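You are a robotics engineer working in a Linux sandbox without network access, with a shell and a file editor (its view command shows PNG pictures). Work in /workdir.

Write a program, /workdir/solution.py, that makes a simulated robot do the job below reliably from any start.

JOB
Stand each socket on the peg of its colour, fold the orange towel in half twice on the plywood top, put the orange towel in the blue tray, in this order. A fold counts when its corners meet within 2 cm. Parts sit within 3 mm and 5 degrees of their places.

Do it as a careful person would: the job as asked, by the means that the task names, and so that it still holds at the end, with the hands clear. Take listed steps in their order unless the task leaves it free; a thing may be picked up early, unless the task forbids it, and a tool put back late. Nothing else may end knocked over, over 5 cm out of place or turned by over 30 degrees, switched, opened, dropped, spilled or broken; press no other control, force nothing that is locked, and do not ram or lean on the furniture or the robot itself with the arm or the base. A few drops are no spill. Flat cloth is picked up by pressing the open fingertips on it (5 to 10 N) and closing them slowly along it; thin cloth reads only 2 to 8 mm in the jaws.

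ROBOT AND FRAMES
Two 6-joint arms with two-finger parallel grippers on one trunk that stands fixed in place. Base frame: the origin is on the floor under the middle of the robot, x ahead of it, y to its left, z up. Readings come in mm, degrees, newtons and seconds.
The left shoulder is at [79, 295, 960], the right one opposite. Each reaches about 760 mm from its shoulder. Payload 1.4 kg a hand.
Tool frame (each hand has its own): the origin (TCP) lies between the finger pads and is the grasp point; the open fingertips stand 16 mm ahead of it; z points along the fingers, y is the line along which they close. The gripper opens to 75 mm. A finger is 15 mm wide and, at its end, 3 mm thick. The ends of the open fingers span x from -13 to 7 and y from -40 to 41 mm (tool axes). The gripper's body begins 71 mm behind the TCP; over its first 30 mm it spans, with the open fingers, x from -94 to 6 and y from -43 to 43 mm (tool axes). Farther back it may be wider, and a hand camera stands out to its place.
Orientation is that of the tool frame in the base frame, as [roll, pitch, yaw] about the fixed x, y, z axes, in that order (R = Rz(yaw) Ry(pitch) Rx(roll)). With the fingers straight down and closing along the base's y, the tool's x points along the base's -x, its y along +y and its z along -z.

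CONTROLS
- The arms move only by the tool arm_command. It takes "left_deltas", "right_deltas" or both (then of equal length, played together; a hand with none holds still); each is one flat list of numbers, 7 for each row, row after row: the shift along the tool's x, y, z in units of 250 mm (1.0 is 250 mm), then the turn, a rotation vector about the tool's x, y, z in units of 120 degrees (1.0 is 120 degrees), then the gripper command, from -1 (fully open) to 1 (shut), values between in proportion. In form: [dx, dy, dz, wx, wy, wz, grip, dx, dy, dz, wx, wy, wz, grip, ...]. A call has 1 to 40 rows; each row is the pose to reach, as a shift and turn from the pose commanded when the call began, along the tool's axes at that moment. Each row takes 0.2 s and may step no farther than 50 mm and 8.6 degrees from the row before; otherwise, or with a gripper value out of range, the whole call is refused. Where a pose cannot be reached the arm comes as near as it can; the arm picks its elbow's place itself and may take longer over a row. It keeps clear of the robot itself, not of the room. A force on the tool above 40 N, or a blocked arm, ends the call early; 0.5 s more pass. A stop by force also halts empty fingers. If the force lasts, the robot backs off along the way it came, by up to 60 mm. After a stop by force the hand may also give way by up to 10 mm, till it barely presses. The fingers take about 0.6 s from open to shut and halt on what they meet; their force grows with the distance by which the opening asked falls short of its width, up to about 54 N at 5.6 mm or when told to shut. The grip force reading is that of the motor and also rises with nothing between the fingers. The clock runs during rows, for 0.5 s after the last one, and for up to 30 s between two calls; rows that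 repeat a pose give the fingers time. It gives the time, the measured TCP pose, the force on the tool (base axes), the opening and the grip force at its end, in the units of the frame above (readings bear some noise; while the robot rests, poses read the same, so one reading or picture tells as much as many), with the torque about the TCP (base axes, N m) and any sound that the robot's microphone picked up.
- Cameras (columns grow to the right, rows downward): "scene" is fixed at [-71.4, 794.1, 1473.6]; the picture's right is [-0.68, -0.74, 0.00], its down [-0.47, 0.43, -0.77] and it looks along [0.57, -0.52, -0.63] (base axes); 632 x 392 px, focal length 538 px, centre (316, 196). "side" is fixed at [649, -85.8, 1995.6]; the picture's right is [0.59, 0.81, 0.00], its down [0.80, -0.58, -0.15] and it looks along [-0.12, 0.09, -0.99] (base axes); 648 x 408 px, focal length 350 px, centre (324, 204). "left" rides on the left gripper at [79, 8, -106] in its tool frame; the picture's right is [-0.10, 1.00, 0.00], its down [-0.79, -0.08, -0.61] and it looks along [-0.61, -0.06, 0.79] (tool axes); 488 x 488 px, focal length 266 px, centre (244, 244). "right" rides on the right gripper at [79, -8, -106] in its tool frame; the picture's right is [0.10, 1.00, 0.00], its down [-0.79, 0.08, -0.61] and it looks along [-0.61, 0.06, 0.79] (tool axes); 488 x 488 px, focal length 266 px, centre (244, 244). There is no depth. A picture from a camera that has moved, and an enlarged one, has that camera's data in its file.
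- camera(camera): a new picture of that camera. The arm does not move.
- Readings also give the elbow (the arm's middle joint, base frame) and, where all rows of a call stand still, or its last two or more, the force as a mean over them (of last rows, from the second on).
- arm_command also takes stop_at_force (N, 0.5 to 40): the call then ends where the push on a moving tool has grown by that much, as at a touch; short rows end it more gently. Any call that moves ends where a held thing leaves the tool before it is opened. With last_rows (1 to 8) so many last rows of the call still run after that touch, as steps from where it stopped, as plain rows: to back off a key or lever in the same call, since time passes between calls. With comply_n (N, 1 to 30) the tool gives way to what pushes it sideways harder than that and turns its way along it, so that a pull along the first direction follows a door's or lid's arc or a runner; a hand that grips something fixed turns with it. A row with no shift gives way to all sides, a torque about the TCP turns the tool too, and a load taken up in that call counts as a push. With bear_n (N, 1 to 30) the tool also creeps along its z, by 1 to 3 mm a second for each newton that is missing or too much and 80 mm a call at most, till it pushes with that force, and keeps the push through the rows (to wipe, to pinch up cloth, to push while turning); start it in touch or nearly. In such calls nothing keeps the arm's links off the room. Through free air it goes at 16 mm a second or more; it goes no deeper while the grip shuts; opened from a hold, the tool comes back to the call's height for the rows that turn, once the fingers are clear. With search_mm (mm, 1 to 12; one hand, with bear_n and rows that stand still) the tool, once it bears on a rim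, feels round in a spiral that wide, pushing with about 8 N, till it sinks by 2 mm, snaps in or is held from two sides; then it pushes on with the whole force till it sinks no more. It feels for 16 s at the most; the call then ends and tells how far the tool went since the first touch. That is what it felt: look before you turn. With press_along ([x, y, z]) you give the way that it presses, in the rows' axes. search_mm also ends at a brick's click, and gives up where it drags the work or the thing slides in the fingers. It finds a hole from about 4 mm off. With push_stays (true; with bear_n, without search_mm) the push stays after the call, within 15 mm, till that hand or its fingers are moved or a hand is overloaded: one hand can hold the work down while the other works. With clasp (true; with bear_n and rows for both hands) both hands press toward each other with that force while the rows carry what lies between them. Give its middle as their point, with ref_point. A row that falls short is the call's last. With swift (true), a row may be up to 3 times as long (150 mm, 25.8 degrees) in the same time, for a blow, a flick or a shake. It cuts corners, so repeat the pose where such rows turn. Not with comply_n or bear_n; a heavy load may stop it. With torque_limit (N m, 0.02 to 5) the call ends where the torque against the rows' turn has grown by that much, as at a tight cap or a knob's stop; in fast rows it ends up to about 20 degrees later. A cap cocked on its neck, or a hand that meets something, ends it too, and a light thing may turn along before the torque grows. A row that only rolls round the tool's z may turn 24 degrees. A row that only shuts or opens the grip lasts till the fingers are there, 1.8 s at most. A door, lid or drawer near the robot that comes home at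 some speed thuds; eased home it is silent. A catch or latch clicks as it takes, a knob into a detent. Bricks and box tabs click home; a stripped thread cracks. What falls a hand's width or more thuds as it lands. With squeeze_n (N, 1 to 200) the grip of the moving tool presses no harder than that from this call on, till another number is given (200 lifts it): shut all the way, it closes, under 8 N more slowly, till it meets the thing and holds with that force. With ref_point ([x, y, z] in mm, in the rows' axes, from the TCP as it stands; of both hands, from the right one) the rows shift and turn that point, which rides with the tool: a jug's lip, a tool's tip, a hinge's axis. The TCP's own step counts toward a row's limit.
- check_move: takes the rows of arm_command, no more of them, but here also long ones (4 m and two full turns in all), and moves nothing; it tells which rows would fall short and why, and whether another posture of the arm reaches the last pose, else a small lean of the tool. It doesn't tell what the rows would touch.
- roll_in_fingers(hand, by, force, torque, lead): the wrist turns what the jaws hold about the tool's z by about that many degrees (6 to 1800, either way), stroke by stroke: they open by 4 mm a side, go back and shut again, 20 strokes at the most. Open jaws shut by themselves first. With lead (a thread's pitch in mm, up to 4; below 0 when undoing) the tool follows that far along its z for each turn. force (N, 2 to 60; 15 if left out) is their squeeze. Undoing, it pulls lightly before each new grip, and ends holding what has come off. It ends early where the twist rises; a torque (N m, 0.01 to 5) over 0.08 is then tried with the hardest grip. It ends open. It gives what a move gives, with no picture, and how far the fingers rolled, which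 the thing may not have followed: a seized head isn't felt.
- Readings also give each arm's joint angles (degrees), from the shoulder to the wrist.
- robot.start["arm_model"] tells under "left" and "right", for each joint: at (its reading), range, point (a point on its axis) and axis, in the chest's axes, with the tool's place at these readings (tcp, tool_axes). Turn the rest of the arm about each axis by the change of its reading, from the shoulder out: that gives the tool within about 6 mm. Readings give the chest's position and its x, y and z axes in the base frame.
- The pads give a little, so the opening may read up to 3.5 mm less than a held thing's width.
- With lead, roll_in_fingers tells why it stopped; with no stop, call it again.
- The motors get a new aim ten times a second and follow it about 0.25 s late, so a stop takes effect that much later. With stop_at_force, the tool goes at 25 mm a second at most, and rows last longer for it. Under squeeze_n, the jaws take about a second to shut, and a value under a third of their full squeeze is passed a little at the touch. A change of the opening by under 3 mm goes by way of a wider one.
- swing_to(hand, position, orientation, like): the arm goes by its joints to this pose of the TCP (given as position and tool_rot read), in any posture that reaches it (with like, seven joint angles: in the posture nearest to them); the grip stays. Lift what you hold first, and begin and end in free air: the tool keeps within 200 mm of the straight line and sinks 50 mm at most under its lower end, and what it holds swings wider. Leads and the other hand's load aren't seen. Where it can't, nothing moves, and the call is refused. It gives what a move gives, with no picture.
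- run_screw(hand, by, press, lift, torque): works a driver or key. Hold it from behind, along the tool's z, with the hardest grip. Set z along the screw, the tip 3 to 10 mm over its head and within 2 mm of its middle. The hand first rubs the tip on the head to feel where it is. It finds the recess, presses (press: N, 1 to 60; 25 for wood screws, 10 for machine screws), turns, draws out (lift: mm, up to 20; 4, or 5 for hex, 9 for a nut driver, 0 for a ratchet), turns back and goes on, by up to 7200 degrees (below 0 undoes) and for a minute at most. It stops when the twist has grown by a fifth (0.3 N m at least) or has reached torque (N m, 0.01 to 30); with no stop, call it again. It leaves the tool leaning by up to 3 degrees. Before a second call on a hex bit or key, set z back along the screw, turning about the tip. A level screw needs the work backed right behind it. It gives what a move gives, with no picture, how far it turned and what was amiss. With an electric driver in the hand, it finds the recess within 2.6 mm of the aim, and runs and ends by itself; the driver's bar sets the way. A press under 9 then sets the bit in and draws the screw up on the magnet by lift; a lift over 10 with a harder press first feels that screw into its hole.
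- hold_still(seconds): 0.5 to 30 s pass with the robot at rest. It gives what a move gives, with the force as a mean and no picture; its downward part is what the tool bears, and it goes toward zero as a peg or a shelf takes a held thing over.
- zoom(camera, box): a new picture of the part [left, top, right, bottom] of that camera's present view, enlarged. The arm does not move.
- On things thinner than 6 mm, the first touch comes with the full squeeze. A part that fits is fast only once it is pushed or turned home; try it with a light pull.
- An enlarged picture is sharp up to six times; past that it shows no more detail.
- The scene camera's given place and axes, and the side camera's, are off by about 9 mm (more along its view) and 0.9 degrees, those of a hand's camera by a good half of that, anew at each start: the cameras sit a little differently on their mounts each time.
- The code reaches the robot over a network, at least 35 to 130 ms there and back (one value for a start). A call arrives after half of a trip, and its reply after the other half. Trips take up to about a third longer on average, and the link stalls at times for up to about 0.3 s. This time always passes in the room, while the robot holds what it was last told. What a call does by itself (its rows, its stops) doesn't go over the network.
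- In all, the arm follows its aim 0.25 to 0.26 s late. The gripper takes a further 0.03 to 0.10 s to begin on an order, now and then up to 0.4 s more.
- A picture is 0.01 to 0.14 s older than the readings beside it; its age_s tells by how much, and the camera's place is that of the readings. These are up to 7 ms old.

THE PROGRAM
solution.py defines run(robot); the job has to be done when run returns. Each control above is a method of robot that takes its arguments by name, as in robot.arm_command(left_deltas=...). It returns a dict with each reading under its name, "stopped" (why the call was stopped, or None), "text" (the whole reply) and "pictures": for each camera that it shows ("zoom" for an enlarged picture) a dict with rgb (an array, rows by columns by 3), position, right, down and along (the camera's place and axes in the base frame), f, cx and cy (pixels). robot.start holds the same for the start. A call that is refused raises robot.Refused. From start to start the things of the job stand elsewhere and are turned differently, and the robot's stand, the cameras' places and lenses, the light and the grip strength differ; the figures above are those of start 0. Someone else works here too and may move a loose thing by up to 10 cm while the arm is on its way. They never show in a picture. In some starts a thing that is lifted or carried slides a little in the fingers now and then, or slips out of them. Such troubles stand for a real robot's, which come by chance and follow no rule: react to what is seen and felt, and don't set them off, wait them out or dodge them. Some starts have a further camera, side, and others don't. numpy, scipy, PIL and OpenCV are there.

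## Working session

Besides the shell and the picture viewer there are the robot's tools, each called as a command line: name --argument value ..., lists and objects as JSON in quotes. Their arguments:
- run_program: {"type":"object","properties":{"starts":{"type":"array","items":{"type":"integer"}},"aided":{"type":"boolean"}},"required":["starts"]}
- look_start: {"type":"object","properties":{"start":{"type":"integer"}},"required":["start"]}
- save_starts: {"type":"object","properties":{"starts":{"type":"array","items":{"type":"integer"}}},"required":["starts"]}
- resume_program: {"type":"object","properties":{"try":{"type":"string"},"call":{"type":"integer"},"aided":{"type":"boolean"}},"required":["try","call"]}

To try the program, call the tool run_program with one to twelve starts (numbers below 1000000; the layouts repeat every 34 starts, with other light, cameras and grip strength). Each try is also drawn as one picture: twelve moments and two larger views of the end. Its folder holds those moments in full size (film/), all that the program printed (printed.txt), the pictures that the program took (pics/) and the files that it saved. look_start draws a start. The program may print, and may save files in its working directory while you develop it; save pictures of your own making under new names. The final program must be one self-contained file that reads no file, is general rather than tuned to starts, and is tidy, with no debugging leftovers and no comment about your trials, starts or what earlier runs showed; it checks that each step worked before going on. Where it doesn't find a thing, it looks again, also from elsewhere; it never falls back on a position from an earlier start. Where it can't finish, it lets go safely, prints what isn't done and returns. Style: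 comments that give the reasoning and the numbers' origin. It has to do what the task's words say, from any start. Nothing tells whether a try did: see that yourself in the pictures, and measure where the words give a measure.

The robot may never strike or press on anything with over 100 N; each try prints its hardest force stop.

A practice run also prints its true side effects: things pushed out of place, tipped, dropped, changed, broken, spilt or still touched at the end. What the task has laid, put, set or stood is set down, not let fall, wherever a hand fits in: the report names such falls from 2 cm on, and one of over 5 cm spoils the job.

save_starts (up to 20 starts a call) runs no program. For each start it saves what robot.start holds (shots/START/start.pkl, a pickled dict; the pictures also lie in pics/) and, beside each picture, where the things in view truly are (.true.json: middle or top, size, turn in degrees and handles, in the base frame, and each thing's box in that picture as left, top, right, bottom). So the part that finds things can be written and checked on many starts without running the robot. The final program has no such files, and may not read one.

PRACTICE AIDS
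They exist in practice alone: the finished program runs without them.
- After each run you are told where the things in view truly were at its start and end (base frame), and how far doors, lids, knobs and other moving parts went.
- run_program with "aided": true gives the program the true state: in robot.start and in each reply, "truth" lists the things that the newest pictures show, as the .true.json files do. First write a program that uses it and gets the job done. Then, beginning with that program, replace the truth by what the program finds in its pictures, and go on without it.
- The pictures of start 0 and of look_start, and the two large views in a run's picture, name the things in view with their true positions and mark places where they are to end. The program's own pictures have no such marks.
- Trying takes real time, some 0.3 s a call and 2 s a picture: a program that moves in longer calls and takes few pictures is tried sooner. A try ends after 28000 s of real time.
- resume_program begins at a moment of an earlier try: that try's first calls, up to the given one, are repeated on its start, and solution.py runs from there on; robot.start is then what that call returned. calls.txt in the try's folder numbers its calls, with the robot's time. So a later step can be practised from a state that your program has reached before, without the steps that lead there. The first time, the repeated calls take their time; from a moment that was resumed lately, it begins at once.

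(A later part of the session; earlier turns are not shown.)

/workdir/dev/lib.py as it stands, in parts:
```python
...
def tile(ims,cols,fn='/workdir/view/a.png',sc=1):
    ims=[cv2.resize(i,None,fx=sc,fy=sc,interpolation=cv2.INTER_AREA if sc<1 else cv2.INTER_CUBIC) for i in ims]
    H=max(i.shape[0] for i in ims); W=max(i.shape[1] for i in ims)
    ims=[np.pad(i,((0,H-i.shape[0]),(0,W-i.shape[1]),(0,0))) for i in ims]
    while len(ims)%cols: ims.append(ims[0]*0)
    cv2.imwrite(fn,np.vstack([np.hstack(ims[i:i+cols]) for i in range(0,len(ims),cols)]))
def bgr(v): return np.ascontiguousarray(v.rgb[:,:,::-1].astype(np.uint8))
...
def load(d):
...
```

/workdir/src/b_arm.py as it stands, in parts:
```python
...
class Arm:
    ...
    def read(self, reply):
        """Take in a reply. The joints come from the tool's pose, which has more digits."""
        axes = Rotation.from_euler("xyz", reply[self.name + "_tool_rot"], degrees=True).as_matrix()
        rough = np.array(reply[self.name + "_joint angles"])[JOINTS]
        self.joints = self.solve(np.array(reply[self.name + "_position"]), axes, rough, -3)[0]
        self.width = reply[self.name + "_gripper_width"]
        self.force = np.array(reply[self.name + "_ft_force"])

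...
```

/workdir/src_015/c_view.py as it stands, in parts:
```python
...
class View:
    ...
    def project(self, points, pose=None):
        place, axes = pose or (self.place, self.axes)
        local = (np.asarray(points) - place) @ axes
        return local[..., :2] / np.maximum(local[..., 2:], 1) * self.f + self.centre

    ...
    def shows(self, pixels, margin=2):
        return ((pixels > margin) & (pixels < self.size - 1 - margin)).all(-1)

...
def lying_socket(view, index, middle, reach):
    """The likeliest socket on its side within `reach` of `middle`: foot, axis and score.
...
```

```bash
cd /workdir && cat dev/dbg.py; cat dev/t7.py; cat dev/mock.py; cat dev/mockall.sh; cat dev/lib.py; cat dev/ed.py
```

```text
import pickle
LOG=[]; CALLS=[]
class Spy:
    def __init__(s,robot): s.r=robot; s.start=robot.start; s.Refused=robot.Refused; s.last=robot.start; s.n=0; s.tr={}; s.note(robot.start)
    def note(s,r):
        for t in r.get('truth') or []: s.tr[t['name']]=t
    def __getattr__(s,k):
        def f(**kw):
            r=getattr(s.r,k)(**kw); s.n+=1; s.note(r)
            if 't' in r: s.last=r
            CALLS.append((s.n,k,kw,{a:b for a,b in r.items() if a not in('pictures','truth')}))
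            if r.get('stopped'): print('  [%d %s]'%(s.n,r['stopped'][11:].replace('; the commanded pose is now the measured one','')))
            return r
        return f
_vi=View.__init__
def _init(self,picture,arm=None):
    _vi(self,picture,arm)
    if not any(picture is p for p in SPY.start['pictures'].values()):
        LOG.append(dict(n=SPY.n,picture=picture,place=self.place,axes=self.axes,arm=arm and arm.name,joints=arm and arm.joints.copy(),way=arm and arm.way.copy(),errors=arm and arm.errors.copy(),width=arm and arm.width,pose=arm and arm.pose(),truth=dict(SPY.tr)))
View.__init__=_init
np.set_printoptions(precision=1,suppress=True,linewidth=200)
def spy(robot):
    global SPY
    SPY=Spy(robot); return SPY
def dump(): pickle.dump((SPY.start,LOG),open('log.pkl','wb')); pickle.dump(CALLS,open('calls.pkl','wb'))
def snap(at,half=120,cam='scene'):
    v=View(SPY.start['pictures'][cam]); u=v.project(np.array(at,float)); h=half*v.f/length(v.place-at)
    hh=np.array([h*1.6,h]); u=np.clip(u,hh,v.size-hh)
    View(SPY.zoom(camera=cam,box=[int(x) for x in (*(u-hh),*(u+hh))])['pictures']['zoom'])
def own():
    SPY.hold_still(seconds=0.5); t=SPY.tr['orange towel']; return np.array(t['own_corners'])
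def tw(tag):
    c=own(); t=SPY.tr['orange towel']; print(SPY.n,tag,c.astype(int).tolist(),t.get('lies_open'),t.get('top_z'),{k:v for k,v in t.items() if k not in('name','centre','corners','own_corners','lies_open','top_z','box')}); return c
def note(*a): print(SPY.n,*[round(float(x),2) if isinstance(x,(float,np.floating)) else x for x in a])
def tsock(k):
    t=SPY.tr.get(COLOURS[k]+' banded socket'); return np.array(t['centre'])-19*Z if t else np.zeros(3)
_spy=spy
def spy(robot):
    global TRAIL
    s=_spy(robot); t=s.tr.get('plywood top'); TRAIL=np.array([t['top'][0]-26,t['top'][1]+342,0]) if t else np.zeros(3)
    return s
def tw(tag):
    if 'orange towel' in SPY.tr: c=own(); print(SPY.n,tag,c.astype(int).tolist(),SPY.tr['orange towel'].get('top_z'))
def gaps(tag,pairs):
    if 'orange towel' in SPY.tr:
        c=own(); t=SPY.tr['orange towel']; print(SPY.n,'GAP',tag,*[(c[a]-c[b]).astype(int) for a,b in pairs],c[3].astype(int),t.get('lies_open'),t.get('top_z'))
def ttray():
    t=SPY.tr.get('blue tray'); return (np.array(t.get('top') or t['centre']),t['yaw']) if t else (np.zeros(3),0)
def quiet():
    import sys,builtins
    f=open('out.txt','w'); p=builtins.print
    globals()['print']=lambda *a,**k:p(*a,file=f,flush=True,**k)
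def layout():
    return int(np.argmin(length(np.array([[354, 391, 580, -20], [438, 337, 630, 30], [388, 375, 630, 30], [325, 280, 530, -20], [489, 423, 630, 30], [442, 241, 580, -20], [476, 207, 630, -70], [367, 231, 580, -120], [468, 206, 580, -20], [365, 467, 530, 80], [400, 396, 580, -20], [264, 437, 480, 30], [371, 387, 580, -20], [316, 132, 530, -120], [444, 333, 580, -70], [375, 100, 580, -70], [403, 542, 530, -20], [473, 525, 580, 30], [429, 282, 530, 30], [301, 406, 480, -20], [276, 151, 480, -20], [457, 336, 580, 30], [360, 418, 530, -70], [321, 343, 530, 30], [402, 138, 580, -70], [402, 518, 480, 30], [466, 400, 580, -70], [468, 282, 630, -70], [432, 196, 580, -120], [321, 479, 480, -20], [518, 356, 630, -70], [445, 84, 580, -120], [349, 224, 530, -20], [352, 437, 580, 30]])-[*SPY.tr['orange banded socket']['centre'][:2],*SPY.tr['plywood top']['top'][:2]])))
def lay_down(S,index,heading,flip):
    # practice only: put a socket on its side
    rig,arm=S.rig,S.arm; foot=S.loose[index]; a,b=(-20,40) if flip else (38,-22)
    for h in sorted(range(-90,91,15),key=abs):
        if S.has_room(index,foot+28*Z,hand_axes(h,a)):
            spot,h2=S.free_place(index,heading,[b]); A,B=hand_axes(h,a),hand_axes(h2,b)
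            S.shift_fallen(index,(foot+28*Z,A),(spot+(RADIUS[index]*.87+1)*Z+B@A.T@(28*Z),B)); return
    note('cannot lay',index)
import glob,sys,re,numpy as np
rows=[]
for d in sorted(glob.glob(f'runs/{sys.argv[1]}*')):
    L=open(d+'/out.txt').read().split('\n')
    k=int(L[0].split()[0]); V=eval(L[0].split(' ',1)[1])
    G={}
    for l in L:
        if ' GAP ' in l: G[l.split()[2]]=np.array([[int(x) for x in g.split()] for g in re.findall(r'\[([^\]]*)\]',l)][:-1])
    w=[l.split()[3] for l in L if ' pinch ' in l]
    f=lambda g:' '.join(','.join(map(str,r)) for r in g)
    def worst(g):
        if len(g)==2: return '(%d/%d)'%(np.linalg.norm(g[:,:2],axis=1).max(),np.linalg.norm(g,axis=1).max())
        g=np.r_[g,[[0,0,0]]]; D=g[:,None]-g; return '(%d/%d)'%(np.linalg.norm(D[...,:2],axis=2).max(),np.linalg.norm(D,axis=2).max())
    rows.append((k,f"{d.split('start')[1]} {[V.get(x)[0] if x=='tilt2' else V.get(x) for x in sys.argv[2].split(',') if x]} w {' '.join(w)} | "+' | '.join(f"{t} {f(G[t])} {worst(G[t])}" for t in sys.argv[3].split(',') if t in G)))
for k,r in sorted(rows): print(r)
# crude stand-in robot, only to shake out exceptions
import sys,pickle,os,time,importlib.util,numpy as np
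from scipy.spatial.transform import Rotation
spec=importlib.util.spec_from_file_location('S','/workdir/solution.py'); S=importlib.util.module_from_spec(spec); spec.loader.exec_module(S)
import json,glob
n=int(sys.argv[1]) if len(sys.argv)>1 else 0
th={t['name']:t for f in glob.glob(f'/workdir/shots/{n}/pics/*.true.json') for t in json.load(open(f))['things']}
RGB=np.array([[230,100,25],[140,60,180],[230,185,30],[40,160,50],[40,80,190],[200,30,25],[235,235,235]],float)
X,Y,Z=np.eye(3)
class Mock:
    class Refused(Exception): pass
    def __init__(s):
        s.start=pickle.load(open(f'/workdir/shots/{n}/start.pkl','rb')); s.start['truth']=list(th.values())
        s.arms={k:S.Arm(s.start,k) for k in('left','right')}; s.pose={k:a.forward(a.joints)[:2] for k,a in s.arms.items()}; s.w={k:75. for k in s.arms}
        T=th['plywood top']['top']; s.rail=S.Rail([T[0]-26,T[1]+342,0]); s.t=0; s.calls=0; s.pics=0
        s.sock=[[np.array(th[c+' banded socket']['centre'])-19*Z,Z] for c in S.COLOURS]; s.held=None
        s.towel=np.array(th['orange towel']['own_corners']); s.folds=0; t=th['blue tray']; s.tray=np.array(t.get('top') or t['centre']),S.turn(t['yaw']*Z)
    def reply(s):
        r=dict(stopped=None,text='every row is in reach',t=s.t)
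        for k,a in s.arms.items():
            p,R=s.pose[k]; r.update({k+'_position':p,k+'_tool_rot':Rotation.from_matrix(R).as_euler('xyz',True),k+'_joint angles':np.insert(a.joints,2,0),k+'_gripper_width':s.w[k],k+'_ft_force':[0,0,0]})
        return r
    def drop(s,i):
        f,a=s.sock[i]
        if a[2]>.8: s.sock[i]=[S.at_height(f,S.RAIL_TOP if S.length(f-s.rail.pegs[i])<20 else 735),Z]
        else: s.sock[i]=[S.at_height(f,735+S.RADIUS[i]),S.unit(a*[1,1,0])]
    def check_move(s,**k): return s.reply()
    def hold_still(s,**k): return s.reply()
    def arm_command(s,**kw):
        s.calls+=1
        for k,a in s.arms.items():
            if k+'_deltas' not in kw: continue
            rows=np.reshape(kw[k+'_deltas'],(-1,7)); p0,R0=s.pose[k]; assert len(rows)<=40
            for r in rows:
                p,R=p0+R0@r[:3]*250,R0@S.turn(r[3:6]*120); assert S.length(p-s.pose[k][0])<=50 and S.length(S.turn_vector(R.T@s.pose[k][1]))<=8.6
                s.pose[k]=p,R; a.joints,ok=a.solve(p,R,a.joints)
                if not ok: print('unreachable',k,p,a.joints)
            w=(1-r[6])*37.5
            if k=='left' and s.held and w>2*S.RADIUS[s.held[0]]: s.drop(s.held[0]); s.held=None
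            if k=='left' and w<5 and not s.held:
                for i,(f,ax) in enumerate(s.sock):
                    if S.length(f+30*ax-p)<18: s.held=i,R.T@(f-p)*[1,0,1],R.T@ax
            if k=='left' and s.held: i,f,ax=s.held; s.sock[i]=[p+R@f,R@ax]; w=2*S.RADIUS[i]-1
            elif w<1 and(p[2]<765 or 0<s.w[k]<9): w=(2.4,4.8,7.5,7.5)[s.folds]
            elif k=='right' and 0<s.w[k]<9 and w>9:
                s.folds+=1
                c,h=((p+[-45,132,0],(80,185)),(p+[-10,-55,0],(80,92)),(s.tray[0],(80,92)))[min(s.folds,3)-1]
                s.towel=np.array([[c[0]+a_*h[0],c[1]+b*h[1],736] for a_,b in((-1,1),(-1,-1),(1,-1),(1,1))])
            s.w[k]=w
        if not s.folds and all(0<w<9 for w in s.w.values()) and p[2]>870 and not hasattr(s,'dragged'):
            s.dragged=1; c=(s.pose['left'][0]+s.pose['right'][0])/2+[130,0,0]; s.towel=np.array([[c[0]+a_*90,c[1]+b*185,736] for a_,b in((-1,1),(-1,-1),(1,-1),(1,1))])
        s.t+=.2*len(rows)+.6
        return s.reply()
    def camera(s,camera): return s.zoom(camera,None)
    def zoom(s,camera,box):
        s.pics+=1; P=dict(s.start['pictures'][camera]); H,W=P['rgb'].shape[:2]
        if camera in s.arms:
            a=s.arms[camera]; P['position'],A=a.camera(a.joints,0); P['right'],P['down'],P['along']=A.T
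        if box: z=W/(box[2]-box[0]); P['f']*=z; P['cx']=(P['cx']-box[0])*z; P['cy']=(P['cy']-box[1])*z
        o=np.array(P['position']); u,v=np.meshgrid(np.arange(2*W)/2+.25,np.arange(2*H)/2+.25)
        d=(np.stack([(u-P['cx'])/P['f'],(v-P['cy'])/P['f'],u*0+1],-1)@np.array([P['right'],P['down'],P['along']])).astype(np.float32)
        hit=lambda z:o+d*((z-o[2])/np.minimum(d[...,2:],-1e-3)); im=np.zeros(d.shape)+[185,150,95]
        g=hit(736); m=True
        for a,b in zip(s.towel,np.roll(s.towel,-1,0)): m=m&((g-a)@np.cross(Z,b-a)>0)
        im[(abs((hit(765)-s.tray[0])@s.tray[1])[...,:2]<132).all(-1)]=[55,100,150]; im[m]=[205,90,45]
        g=hit(S.RAIL_TOP); m=(abs(g-s.rail.pegs[3]+12*X)[...,:2]<[36,145]).all(-1); c=np.zeros((m.sum(),3))+30
        for l,col in zip(s.rail.labels,RGB): c[(abs(g[m]-l)[:,:2]<6.1).all(-1)]=col
        im[m]=c; dn=d/np.linalg.norm(d,axis=-1,keepdims=True)
        for i in sorted(range(7),key=lambda i:-S.length(s.sock[i][0]-o)):
            f,ax=s.sock[i]; e=f+19*ax-o; m=dn@S.unit(e)>np.cos(30/S.length(e)); D=dn[m]; c=im[m]; R=S.RADIUS[i]
            w=o-f; Dp=D-np.outer(D@ax,ax); wp=w-(w@ax)*ax; A=(Dp**2).sum(1); B=Dp@wp; q=B*B-A*(wp@wp-R*R); t=(-B-np.sqrt(abs(q)))/A; h=w@ax+t*(D@ax)
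            c[(q>0)&(h>0)&(h<38)]=[120,100,75] if ax[2]>.7 else [100,100,105]; c[(q>0)&(h>16)&(h<28.3)]=RGB[i]
            for e in(0,38):
                if (w@ax-e)*(e-19)>0: r=S.length(wp+((e-w@ax)/(D@ax))[:,None]*Dp); c[r<R]=150; c[r<.72*R]=40
            im[m]=c
        if camera in s.arms: p,R=s.pose[camera]; P['position']=p+R@s.arms[camera].lens
        P['rgb']=im.reshape(H,2,W,2,3).mean((1,3)).astype(np.uint8)
        return dict(pictures={'zoom' if box else camera:P})
os.makedirs(f'/tmp/mock{n}',exist_ok=True); os.chdir(f'/tmp/mock{n}'); S.dump=lambda:0; S.FRICTION*=1e-3; S.PLAY*=0; S.STIFFNESS*=100
m=Mock(); S.fingertip_pixels=lambda v:v.project(S.FINGERTIPS,(v.arm.lens,v.arm.lens_axes))
if len(sys.argv)>2: exec(sys.argv[2])
t=time.time(); open('out.txt','w'); S.run(m); print(open('out.txt').read()); print('sim',m.t,'calls',m.calls,'pics',m.pics,'real',time.time()-t)
#!/bin/bash
cd /workdir; echo $@ | tr ' ' '\n' | OMP_NUM_THREADS=1 OPENBLAS_NUM_THREADS=1 xargs -P2 -I{} sh -c 'python3 dev/mock.py {} > /tmp/m{}.txt 2>&1; echo {} $(grep -c unreachable /tmp/m{}.txt) $(grep "check\|Trouble:\|Error\|^the\|inside" /tmp/m{}.txt | cut -c1-60)'
import glob,pickle,json,os
exec(''.join(open(f).read() for f in sorted(glob.glob('/workdir/src/[a-y]_*.py'))))
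np.set_printoptions(precision=2,suppress=True,linewidth=200)
def truth(n):
    th={}
    for f in glob.glob(f'/workdir/shots/{n%34}/pics/*.true.json'):
        for t in json.load(open(f))['things']: th[t['name']]=t
    return th
def tile(ims,cols,fn='/workdir/view/a.png',sc=1):
    ims=[cv2.resize(i,None,fx=sc,fy=sc,interpolation=cv2.INTER_AREA if sc<1 else cv2.INTER_CUBIC) for i in ims]
    H=max(i.shape[0] for i in ims); W=max(i.shape[1] for i in ims)
    ims=[np.pad(i,((0,H-i.shape[0]),(0,W-i.shape[1]),(0,0))) for i in ims]
    while len(ims)%cols: ims.append(ims[0]*0)
    cv2.imwrite(fn,np.vstack([np.hstack(ims[i:i+cols]) for i in range(0,len(ims),cols)]))
def bgr(v): return np.ascontiguousarray(v.rgb[:,:,::-1].astype(np.uint8))
def dot(im,u,c=(0,255,0),r=1):
    for p in np.reshape(u,(-1,2)):
        if np.abs(p).max()<5000: cv2.circle(im,(int(round(p[0])),int(round(p[1]))),r,c,-1)
def oldviews(d):
    out=[]
    for t,r,c in pickle.load(open(d+'/log.pkl','rb')):
        if t.startswith('move'): last=r; cmd=c
        elif t in('cam','zoom'):
            for k,p in r['pictures'].items():
                if k!='zoom': h=k
                v=View(p); v.reading=last; v.cmd=cmd; v.hand=h; v.zoom=k=='zoom'; out.append(v)
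    return out
def load(d):
    start,L=pickle.load(open(glob.glob(f'/workdir/runs/{d}/log.pkl')[0],'rb'))
    arms={n:Arm(start,n) for n in('left','right')}; out=[]
    for l in L:
        a=arms.get(l['arm'])
        if a: a.joints,a.way=l['joints'],l['way']; a.set_errors(np.r_[l['errors'],0][:13])
        v=View(l['picture'],a); v.l=l; v.n=l['n']; out.append(v)
    return start,arms,out
def sub(f,*pairs):
    f=f if '/' in f else '/workdir/src/'+f
    s=open(f).read()
    for a,b in zip(pairs[::2],pairs[1::2]):
        assert s.count(a)==1,(s.count(a),a)
        s=s.replace(a,b)
    open(f,'w').write(s)
```

```bash
cd /workdir && cat runs/017_start118/out.txt | cut -c1-200 | head -120; ls runs/017_start118; cat runs/017_start117/out.txt | cut -c1-200 | tail -50
```

```text
8 {'tilt2': (3.5, 2.3, 4, 1), 'n2': 7, 'in2': 92, 'open2': 50, 'lift': (55, 65, 75), 'gap': -1, 'slide': 32, 'tilt3': 60}
19 swinging 1.23
29 rail [7, 7, 6, 6, 7, 7, 6] [1.2 2.1 0. ] [ 0.   0.   0.   0.1  0.7  5.2  4.2  6.4 -0.2  0.   0.   0.   1.2] 0.2
33 survey 1 [] {1: (2, 1.0), 2: (1, 1.0), 3: (1, 1.0), 4: (2, 1.0), 0: (3, 0.8), 5: (3, 1.0), 6: (3, 0.7)}
39 orange held 20.7 [-1.4  1.4 -0.1] 0.98
42   hover [ 0.6  0.1 -0.8] [ 0.1 -0.2] 0.89 2 [ 0.6  0.2 21.7]
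43   down [-0.5  0.   0.2] [1.5 0.8 1.9]
46   seat [-1.2 -0.5  0. ] 0.76 [ -1.    0.2 747. ]
52 purple held 21.0 [-2.2  0.4  0.1] 0.77
55   hover [ 1.1 -0.1 -1.6] [-0.   0.2] 0.77 3 [-2.2  0.9 23. ]
57   down [-0.7  0.7  0. ] [ 0.1 -0.9  4. ]
60   seat [-0.4  0.8  0.1] 0.67 [  0.    0.4 747. ]
66 yellow held 21.4 [-1.3  0.6  0.2] 0.98
  [67 row 13 (left hand): the held thing left the tool]
70   seat [0.6 0.2 0. ] 0.06 [-59.  -5. 727.]
84 survey 6 [] {3: (0, 1.0), 4: (3, 1.0), 5: (2, 1.0), 6: (3, 1.0)}
90 green held 22.6 [-3.  -0.1 -1. ] 0.98
93   hover [ 0.6 -0.3 -0.5] [0.2 0.5] 0.91 3 [-0.5  0.1 22. ]
94   down [-0.7 -0.5 -0.3] [1.  0.3 3.3]
97   seat [-1.  -0.3  0. ] 0.7 [ -1.   0. 747.]
103 blue held 26.2 [-1.8 -0.2  0.4] 1.0
106   hover [ 1.2 -0.  -0.4] [ 0.2 -0.2] 0.88 3 [-0.7  1.3 21.6]
109   down [-0.3 -0.1 -0.2] [-0.2  0.   3.4]
112   seat [-0.  -0.5  0.1] 0.68 [  1.   -0.6 747. ]
118 red held 30.0 [-1.5  0.8  0. ] 1.0
121   hover [1.  0.1 0.2] [ 0.1 -0.3] 0.89 3 [-0.7  0.6 18.5]
123   down [-0.3 -0.3 -0.2] [0.3 0.8 1.5]
126   seat [-0.1 -0.2  0. ] 0.77 [  0.   -0.8 747. ]
132 white held 32.5 [-1.   1.   0.9] 1.0
135   hover [-0.1  0.  -0.1] [ 1.  -0.7] 0.77 2 [-0.3  0.1 20.2]
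136   down [-0.8 -0.1 -0.1] [1.7 0.3 0.7]
139   seat [-0.5 -0.4 -0.2] 0.88 [  0.   -0.6 747. ]
141   seat [-1.1  0.1  0.1] 0.94 [ -1.    0.2 747. ]
141   seat [-0.1  0.1  0.7] 0.91 [  0.    0.4 747. ]
141   seat [1.1 0.6 0. ] 0.02 [-59.  -5. 727.]
143   seat [-1.3 -0.6  0.7] 0.95 [ -1.   0. 747.]
143   seat [-0.   0.8  0.7] 0.92 [  1.    0.4 747. ]
143   seat [0.  1.  0.6] 0.97 [  0.    1.2 747. ]
145   seat [-0.6 -0.5  0.2] 0.97 [  0.   -0.6 747. ]
147   seat [-0.5  0.2 -0. ] 0.06 [-59.  -5. 727.]
147 check {0, 1, 3, 4, 5, 6}
161 survey 6 [] {}
175 survey 6 [2] {2: (0, 0.5)}
177   seat [-1.  -0.1  0.2] 0.97 [ -1.    0.2 747. ]
177   seat [-0.2  0.6  0.7] 0.92 [  0.    0.4 747. ]
177   seat [ 1.1 -0.2  0. ] 0.03 [-59.  -5. 727.]
179   seat [-1.2 -0.6  0.7] 0.97 [ -1.   0. 747.]
179   seat [-0.1  0.7  0.7] 0.92 [  1.    0.4 747. ]
179   seat [-0.   0.9  0.6] 0.97 [  0.    1.2 747. ]
181   seat [-0.6 -0.5  0.3] 0.91 [  0.   -0.6 747. ]
183   seat [-0.9 -0.6 -0. ] 0.09 [-59.  -5. 727.]
183 check {0, 1, 3, 4, 5, 6}
197 survey 6 [] {2: (173, 0.4)}
214 survey 5 [2] {2: (2, 0.5)}
216   seat [-1.  -0.2  0.2] 0.92 [ -1.    0.2 747. ]
216   seat [-0.2  0.3  0.6] 0.83 [  0.    0.4 747. ]
216   seat [-2.  -1.4 -0. ] 0.14 [-59.  -5. 727.]
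218   seat [-1.2 -0.6  0.7] 0.97 [ -1.   0. 747.]
218   seat [-0.   0.9  0.7] 0.92 [  1.    0.4 747. ]
218   seat [0.  0.9 0.6] 0.97 [  0.    1.2 747. ]
220   seat [-0.7 -0.6  0.1] 0.97 [  0.   -0.6 747. ]
222   seat [0.4 2.2 0. ] 0.03 [-59.  -5. 727.]
222 check {0, 1, 3, 4, 5, 6}
236 survey 6 [] {}
250 survey 6 [] {}
252   seat [-1.  -0.1  0.1] 0.94 [ -1.    0.2 747. ]
252   seat [-0.   0.1  0.7] 0.89 [  0.    0.4 747. ]
252   seat [-1.3  0.4 -0. ] 0.15 [-59.  -5. 727.]
254   seat [-1.2 -0.6  0.7] 0.97 [ -1.   0. 747.]
254   seat [0.1 0.7 0.6] 0.91 [  1.    0.4 747. ]
254   seat [0.1 0.9 0.6] 0.97 [  0.    1.2 747. ]
256   seat [-0.5 -0.6  0.1] 0.94 [  0.   -0.6 747. ]
258   seat [-0.7  0.3 -0. ] 0.06 [-59.  -5. 727.]
258 check {0, 1, 3, 4, 5, 6}
272 survey 6 [] {}
286 survey 6 [2] {2: (2, 0.5)}
288   seat [-1.  -0.1  0.1] 0.92 [ -1.    0.2 747. ]
288   seat [-0.2  0.2  0.7] 0.92 [  0.    0.4 747. ]
288   seat [1.9 1.5 0. ] 0.06 [-59.  -5. 727.]
290   seat [-1.2 -0.6  0.7] 0.94 [ -1.   0. 747.]
290   seat [0.  0.8 0.7] 0.92 [  1.    0.4 747. ]
290   seat [0.1 0.8 0.5] 0.97 [  0.    1.2 747. ]
292   seat [-0.6 -0.5 -0. ] 0.97 [  0.   -0.6 747. ]
294   seat [-1.6 -1.1 -0. ] 0.12 [-59.  -5. 727.]
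294 check {0, 1, 3, 4, 5, 6}
315 cal [2, 1, 2, 2, 2, 1, 2] [-0.  -0.1 -0.1 -0.2  0.3  7.4 -2.6 -0.5  1.7 -0.1  0.   0.   0.6] 0.3
319 towel [366. 316. 367. 314.]
324   at [-1.9  0.7  2.7]
325   touch [-3.   0.6  2.4] -0.14 [0.  0.8 9.2]
326   pinch left 2.1 [2.8 1.2 2.5]
330   at [-0.7  0.4  1.7]
331   touch [-1.5  0.2  1.7] 0.43 [-0.7 -0.3  9.9]
332   pinch right 2.1 [4.7 1.3 1.6]
336   far right 2.1 [-26.5  -0.1   0. ]
337   far left 2.1 [-27.   -0.5   0. ]
338   laid [0.7 1.6 9. ] [0.4 0.7 8.4]
339 laid [[400, 151, 758], [389, -209, 740], [450, -220, 736], [449, 153, 736]] 759.0
346 GAP fold1 [1 1 2] [2 2 3] [449 153 736] 0.52 746.0
348 towel [374. 158. 374. 158.]
350   corner [-0.6  1.6  0. ]
353   at [-0.5 -0.4  2.4]
354   touch [-1.  -0.5  2.2] 3.03 [-0.4  1.   7.9]
  [355 row 11 (right hand): the held thing left the tool]
356   touch [-2.3  2.1  2. ] 3.71 [0.7 0.1 9.7]
357   pinch right 4.0 [-2.3  2.1  2. ]
360   w 4.0
361 raised [[449, 144, 738], [430, -221, 768], [426, -221, 752], [449, 143, 736]] 786.0
362   w 4.0
363 lifted [[449, 144, 738], [435, -176, 800], [432, -175, 784], [449, 143, 736]] 824.0
365   far right 4.0 [ 1.5 11.7  0. ]
366   laid [ 0.3  0.3 15.3]
367 laid [[449, 145, 738], [437, 71, 762], [438, 71, 743], [449, 143, 736]] 765.0
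372 GAP fold2 [1 1 2] [-3  0  3] [-3 -5 10] [453 164 736] 0.26 754.0
374 towel [187. 165. 185. 161.]
384 tray [ -4.7  -4.  -15. ] [259.2 267.4   0. ] -0.59
386 towel [191. 165. 185. 163.]
386 room 104.11
390   at [-0.7  0.8  1.8]
391 scoop0 60 [ 0.3 60. ] [-1.9  1.2  1.7] [0.7 0.3 3.4]
392 scoop1 [ 4.2 28.6  2.4] [-1.8 -5.7  6.2]
calls.pkl
calls.txt
film
film.png
log.pkl
out.txt
pics
printed.txt
solution.py
154   seat [-0.5 -2.5  0.4] 0.98 [  1.    0.4 747. ]
154 check {0, 1, 2, 3, 4, 5, 6}
175 cal [1, 2, 1, 2, 2, 0, 2] [-0.  -0.1  0.  -0.2 -0.6  2.2 -1.8  6.1  3.9 -0.  -0.2 -0.   0.3] 0.49
179 towel [371. 313. 365. 316.]
184   at [-2.2 -0.   3.1]
185   touch [-4.3 -0.7  1.7] -0.61 [-0.5 -0.8  8.8]
186   pinch left 2.2 [-2.2  0.6  1.4]
190   at [0.1 0.3 0.5]
191   touch [-0.9  1.8  0.2] 0.04 [-1.4 -2.   8.1]
192   pinch right 2.2 [5.4 3.2 0.3]
196   far right 2.2 [-27.1  -2.    0. ]
197   far left 2.2 [-26.8  -6.    0. ]
198   laid [-2.9  0.7  7.7] [1.5 0.  9.5]
199 laid [[446, 100, 752], [432, -258, 752], [495, -271, 736], [495, 102, 736]] 760.0
206 GAP fold1 [ 1 -1  1] [2 2 3] [496 103 736] 0.52 747.0
208 towel [376. 160. 374. 160.]
210   corner [-4.6 -0.1  0. ]
213   at [-2.6 -0.2  1.6]
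214   touch [-3.  -0.9  1.5] 4.13 [1.8 1.4 7.9]
215   pinch right 4.3 [-4.2  0.3  1.1]
218   w 4.3
219 raised [[497, 92, 737], [477, -275, 758], [473, -276, 750], [495, 93, 736]] 793.0
220   w 4.3
221 lifted [[497, 92, 737], [460, -244, 821], [454, -251, 820], [495, 93, 736]] 864.0
223   far right 4.3 [ 3.  11.5  0. ]
224   laid [-4.1  0.1 11. ]
225 laid [[497, 92, 739], [482, 25, 775], [480, 13, 743], [495, 93, 736]] 775.0
230 GAP fold2 [ 2 -1  1] [ 1 -5  3] [ 1 -8  5] [493  94 736] 0.26 750.0
232 towel [188. 168. 186. 160.]
242 tray [ -3.   1. -15.] [258. 264.   0.] 1.0
244 towel [186. 170. 182. 162.]
244 room 91.57
248   at [-0.2  1.3  0.8]
249 scoop0 64 [ 0. 64.] [-0.8  1.6  0.6] [0.  0.5 3.1]
250 scoop1 [ 2.5 33.3  1.3] [ 4.6 -4.6  2.1]
253   pinch right 2.5 [ 0.1 36.1 -0.5]
258 towel [188. 170. 181. 160.]
258 room 108.08
262   at [0.6 0.9 0.6]
263 scoop0 64 [-0.2 64.1] [-0.3  1.6  0.4] [ 1.3 -0.8  3.4]
264 scoop1 [-0.8 33.8  1.4] [ 1.4 -1.  -1. ]
267   pinch right 4.9 [-1.5 33.9 -0.6]
269 GAP pinched [ 2 -1  1] [ 1 -5  3] [ 0 -8  5] [491 111 736] 0.24 770.0
273 GAP rim [2 3 4] [ 2 -6 22] [ 1 -6 26] [ 556 -304  736] 0.2 816.0
274   w 5.0
286 tray [ -3.   1. -15.] [258. 264.   0.] 1.0
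288 towel [190. 166. 192. 156.]
289 GAP end [1 1 3] [  1 -17   2] [ -1 -18   4] [ 560 -380  740] 0.27 760.0
289 inside [-34. -40. -28. -44.]
291 towel [190. 166. 192. 156.]
```

```bash
cd /workdir && python3 dev/t7.py 017 tilt2,n2,in2,gap,tilt3 fold2,pinched,rim,end;  python3 dev/t7.py 016 tilt2,n2,in2,gap,tilt3 fold2,pinched,rim,end
```

```text
110 [3.5, 7, 82, -1, 60] w 2.1 2.4 4.5 3.1 | fold2 3,-1,1 -7,9,3 -1,-7,14 (17/20) | pinched 3,-2,1 -8,9,3 -1,-7,14 (17/20) | rim 4,-3,8 0,3,7 1,-7,29 (10/29) | end 2,-6,2 0,1,3 -2,-19,8 (20/20)
111 [4.3, 7, 82, -1, 64] w 2.3 2.3 5.5 4.3 | fold2 1,2,2 3,3,3 2,0,5 (4/5) | pinched 1,2,2 3,3,3 1,0,5 (4/5) | rim -1,2,0 1,4,1 0,3,5 (4/5) | end -1,3,2 0,5,3 -1,3,5 (5/5)
112 [3.5, 4.5, 82, -3, 60] w 2.3 3.5 4.3 3.5 3.1 8.2 2.7 | fold2 2,-2,2 13,-13,3 6,-22,10 (22/24) | pinched 3,-2,3 14,-13,3 7,-22,10 (23/25) | rim 3,-1,2 15,-7,15 8,-7,27 (16/29) | end 1,1,2 14,-11,0 8,-15,8 (17/18)
113 [4.3, 4.5, 82, -3, 64] w 2.2 5.0 6.2 3.2 | fold2 2,-1,2 1,-3,3 1,-7,5 (7/8) | pinched 2,0,2 4,-4,3 4,-9,6 (9/11) | rim 2,1,1 4,-6,5 4,-7,10 (8/12) | end 2,2,2 6,-6,3 6,-9,5 (11/12)
114 [3.5, 7, 82, -1, 60] w 2.4 2.1 5.9 9.1 | fold2 2,-2,1 -11,9,2 -3,-8,10 (18/20) | pinched 3,-2,1 -11,8,2 -2,-8,10 (18/20) | rim 4,1,2 -2,9,-5 0,7,18 (10/23) | end 2,2,2 0,16,4 -4,3,11 (16/16)
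115 [4.3, 7, 82, -1, 64] w 2.4 2.2 4.3 2.2 2.8 | fold2 2,-1,1 7,-6,2 7,-12,6 (13/15) | pinched 1,-1,1 6,-6,2 7,-12,6 (13/15) | rim 2,0,1 7,-11,8 7,-10,17 (13/20) | end 2,1,3 7,-14,3 6,-16,5 (17/17)
116 [3.5, 4.5, 92, -3, 60] w 2.3 2.2 5.5 3.0 | fold2 1,3,2 -1,-4,3 -1,-7,6 (10/10) | pinched 0,3,2 -1,-4,3 -1,-7,6 (10/10) | rim 0,3,2 1,-3,3 0,-5,6 (8/8) | end 1,2,2 1,-5,3 -1,-5,5 (7/7)
117 [4.3, 4.5, 92, -3, 64] w 2.2 2.2 4.3 2.5 4.9 | fold2 2,-1,1 1,-5,3 1,-8,5 (8/9) | pinched 2,-1,1 1,-5,3 0,-8,5 (8/9) | rim 2,3,4 2,-6,22 1,-6,26 (9/26) | end 1,1,3 1,-17,2 -1,-18,4 (19/19)
118 [3.5, 7, 92, -1, 60] w 2.1 2.1 4.0 2.2 3.3 | fold2 1,1,2 -3,0,3 -3,-5,10 (7/11) | pinched 0,2,2 -2,0,3 -2,-5,9 (7/10) | rim 1,5,3 0,3,11 -1,5,18 (5/18) | end 0,2,2 0,-3,3 -1,-5,6 (7/8)
119 [4.3, 7, 92, -1, 64] w 2.2 3.6 4.4 3.9 | fold2 2,-1,1 0,1,2 0,-4,5 (5/6) | pinched 2,-1,1 1,1,2 0,-5,5 (6/7) | rim 1,2,1 1,3,2 0,1,7 (3/7) | end 2,2,2 2,3,3 -1,2,5 (3/5)
121 [3.5, 4.5, 92, -3, 60] w 2.1 2.4 5.1 3.0 | fold2 1,-1,2 3,-4,2 3,-8,5 (8/9) | pinched 1,0,2 3,-3,2 3,-7,5 (7/9) | rim 1,1,1 5,-11,4 5,-12,8 (13/15) | end 1,2,2 6,-13,3 5,-15,5 (17/17)
132 [4.3, 4.5, 92, -3, 64] w 4.4 2.2 4.2 3.3 | fold2 1,-2,1 -1,-1,3 -1,-7,8 (7/10) | pinched 1,-1,1 -1,-1,3 -1,-7,8 (7/10) | rim 1,-1,1 6,-15,3 7,-20,6 (21/22) | end 0,1,3 7,-17,2 6,-20,5 (21/21)
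98 [3.3, 7, 75, 1, 58] w 2.5 2.2 4.7 3.7 0.0 3.1 4.0 | fold2 2,0,2 -4,3,2 -4,-3,11 (6/12) | pinched 1,3,2 -6,7,2 -7,6,9 (9/12) | rim -2,6,2 -12,13,2 -15,16,7 (21/23) | end -1,7,2 -6,12,2 -6,13,8 (14/16)
99 [3.3, 12, 75, 1, 48] w 2.3 2.3 5.3 3.4 | fold2 2,-3,1 -10,5,2 -3,-13,12 (19/21) | pinched 2,-3,1 -10,6,2 -3,-12,9 (19/20) | rim 5,-6,1 -3,-3,2 6,-16,17 (17/24) | end 5,-8,2 -2,-5,3 6,-24,9 (24/26)
100 [2.3, 7, 75, 2.5, 58] w 2.2 2.0 4.0 6.0 | fold2 -1,1,1 -7,7,2 -7,1,14 (9/15) | pinched -1,1,1 -7,8,2 -7,1,13 (10/14) | rim -1,2,1 -6,5,0 -6,4,7 (7/10) | end 0,3,1 -5,6,2 -6,2,13 (7/14)
101 [2.3, 12, 75, 2.5, 48] w 2.2 2.2 5.0 3.1 | fold2 2,-3,1 -6,3,3 -6,-11,7 (14/14) | pinched 1,-3,1 -7,4,3 -6,-10,7 (14/14) | rim 2,3,11 -3,5,12 -3,-4,32 (9/32) | end 2,-3,3 -4,0,4 -2,-17,7 (17/18)
102 [3.3, 7, 75, 1, 58] w 2.2 2.0 5.2 2.8 | fold2 2,1,2 -9,-8,3 -9,-41,5 (43/43) | pinched 3,0,2 -8,-8,3 -8,-41,5 (42/42) | rim 3,2,1 -5,-15,9 -7,-38,39 (41/56) | end 2,2,3 -7,-16,3 -9,-49,5 (52/52)
103 [3.3, 12, 75, 1, 48] w 2.2 2.5 7.0 2.8 | fold2 2,-2,1 -5,5,2 -11,-1,13 (13/17) | pinched 3,-2,1 -4,5,2 -10,-2,13 (13/17) | rim 2,-1,1 -3,2,4 -9,-1,7 (11/12) | end 0,1,2 -5,1,4 -10,-4,10 (11/14)
104 [2.3, 7, 90, 2.5, 58] w 2.8 2.0 4.5 3.5 | fold2 1,-2,1 -2,7,2 0,-7,7 (14/15) | pinched 1,-1,1 -3,7,2 0,-7,8 (14/15) | rim 1,-2,1 -1,0,2 5,-20,10 (20/22) | end 1,-1,2 -2,0,3 2,-21,7 (21/22)
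105 [2.3, 12, 90, 2.5, 48] w 2.2 2.2 3.7 2.8 | fold2 1,0,2 -10,10,2 -3,-10,5 (21/21) | pinched 1,0,2 -10,10,2 -1,-10,5 (21/22) | rim 1,-1,2 -5,6,2 0,-23,13 (29/31) | end 2,0,2 -6,5,3 -2,-25,4 (30/30)
106 [3.3, 7, 90, 1, 58] w 2.2 2.2 5.2 4.0 | fold2 1,0,2 2,6,3 1,1,8 (6/8) | pinched 1,0,2 3,6,3 2,1,8 (6/8) | rim 1,0,1 4,3,2 2,0,5 (5/5) | end 0,2,2 3,4,3 1,0,6 (5/6)
107 [3.3, 12, 90, 1, 48] w 2.6 2.2 4.5 0.0 3.2 | fold2 1,1,2 -8,-2,3 -8,-7,5 (12/12) | pinched 1,1,2 -8,-2,3 -7,-8,5 (12/12) | rim 1,2,2 -2,-12,3 0,-16,8 (18/19) | end 0,2,2 -2,-15,3 -1,-19,6 (21/21)
108 [2.3, 7, 90, 2.5, 58] w 2.4 2.2 4.6 2.6 | fold2 2,-1,2 -1,0,3 0,-7,5 (7/8) | pinched 2,-1,1 -1,0,3 1,-7,5 (7/8) | rim 2,0,2 0,-12,3 2,-17,7 (17/18) | end 2,1,2 0,-15,3 0,-19,6 (20/20)
109 [2.3, 12, 90, 2.5, 48] w 2.5 2.2 4.2 3.1 | fold2 2,-3,3 -6,0,3 1,-17,4 (18/18) | pinched 3,-3,3 -5,1,3 2,-17,4 (19/19) | rim 2,-4,2 -3,0,4 -1,-16,19 (16/24) | end 2,-4,2 -3,-1,3 -2,-22,6 (22/22)
```

```bash
cd /workdir && for d in runs/01[1-7]*; do [ -f $d/out.txt ] || continue; s=$(awk '/ cal /{exit} /left the tool/{n++} /fallen [0-9]/{f++} / swing /{w++} / shift /{h++} /check/{c=$0} END{print n+0,f+0,w+0,h+0,c}' $d/out.txt); case "$s" in "0 0 0 0"*"0, 1, 2, 3, 4, 5, 6}") ;; *) echo ${d#runs/} $s;; esac; done
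```

```text
012_start34 0 0 0 0
012_start36 0 0 0 0
012_start39 0 0 0 0
012_start40 0 0 0 0
012_start43 3 0 0 0
012_start45 0 0 0 0
012_start46 0 0 0 0
012_start47 0 0 0 0
012_start53 0 0 0 0
012_start59 0 0 0 0
012_start64 0 0 0 0
012_start65 0 0 0 0
013_start34 0 0 0 0
013_start36 0 0 0 0
013_start39 0 0 0 0
013_start40 0 0 0 0
013_start43 0 0 0 0
013_start45 0 0 0 0
013_start46 0 0 0 0
013_start47 0 0 0 0
013_start53 0 0 0 0
013_start59 0 0 0 0
013_start64 0 0 0 0
013_start65 0 0 0 0
014_start43 1 1 1 0 185 check {0, 1, 2, 3, 4, 5, 6}
014_start69 0 1 1 0 223 check {0, 1, 2, 3, 4, 5, 6}
014_start72 0 2 2 0 455 check {0, 1, 2, 3, 4}
014_start75 1 0 0 0 175 check {0, 1, 2, 3, 4, 5, 6}
014_start76 0 2 2 0 217 check {0, 1, 2, 3, 4, 5, 6}
014_start82 0 3 2 1 224 check {0, 1, 2, 3, 4, 5, 6}
014_start84 0 1 1 0 184 check {0, 1, 2, 3, 4, 5, 6}
014_start85 1 2 1 1 191 check {0, 1, 2, 3, 4, 5, 6}
015_start88 1 0 0 0 175 check {0, 1, 2, 3, 4, 5, 6}
015_start89 1 0 0 0 169 check {0, 1, 2, 3, 4, 5, 6}
015_start90 1 0 0 0 158 check {0, 1, 2, 3, 4, 5, 6}
015_start97 1 2 1 1 594 check {0, 1, 2, 3, 4, 5, 6}
016_start100 2 0 0 0 180 check {0, 1, 2, 3, 4, 5, 6}
016_start104 1 0 0 0 156 check {0, 1, 2, 3, 4, 5, 6}
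016_start108 1 0 0 0 166 check {0, 1, 2, 3, 4, 5, 6}
016_start98 1 0 0 0 185 check {0, 1, 2, 3, 4, 5, 6}
016_start99 1 0 0 0 152 check {0, 1, 2, 3, 4, 5, 6}
017_start118 1 0 0 0 294 check {0, 1, 3, 4, 5, 6}
```

```bash
cd /workdir && cat > dev/x1.py <<'EOF'
exec(open('/workdir/dev/lib.py').read())
start,arms,V=load('017_start118')
ims=[]
spot=np.array([445,354,735.])
for v in V:
    if 147<v.n<=161:
        foot,axis,score=lying_socket(v,2,spot,45)
        u=v.project(spot+11*Z); print(v.n,u,score,foot,axis)
        if v.shows(u,20):
            im=bgr(v); x,y=np.clip(u.astype(int),50,438); ims.append(im[y-50:y+50,x-50:x+50])
print(V[-1].l['truth']['yellow banded socket'])
tile(ims,3,sc=3)
EOF
python3 dev/x1.py
```

```text
149 [345.36 176.57] 0.47058105 [447.23 336.86 746.4 ] [0.03 1.   0.  ]
151 [119.77 165.22] 0.4334875 [444.16 336.93 746.4 ] [0.31 0.95 0.  ]
153 [218.22 248.68] 0.34664622 [447.68 338.97 746.4 ] [0.1  0.99 0.  ]
155 [-106.56   -3.95] 0 None None
157 [550.27  31.4 ] 0 None None
159 [153.83  80.98] 0.48746458 [438.16 337.93 746.4 ] [0.31 0.95 0.  ]
161 [377.43  61.25] 0.47421113 [439.16 335.93 746.4 ] [0.31 0.95 0.  ]
{'name': 'yellow banded socket', 'centre': [445.0, 354.0, 746.0], 'size': [23.0, 22.0, 38.0], 'yaw': 164.0, 'tilt': 90, 'foot_top_z': [730.0, 761.0]}
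```

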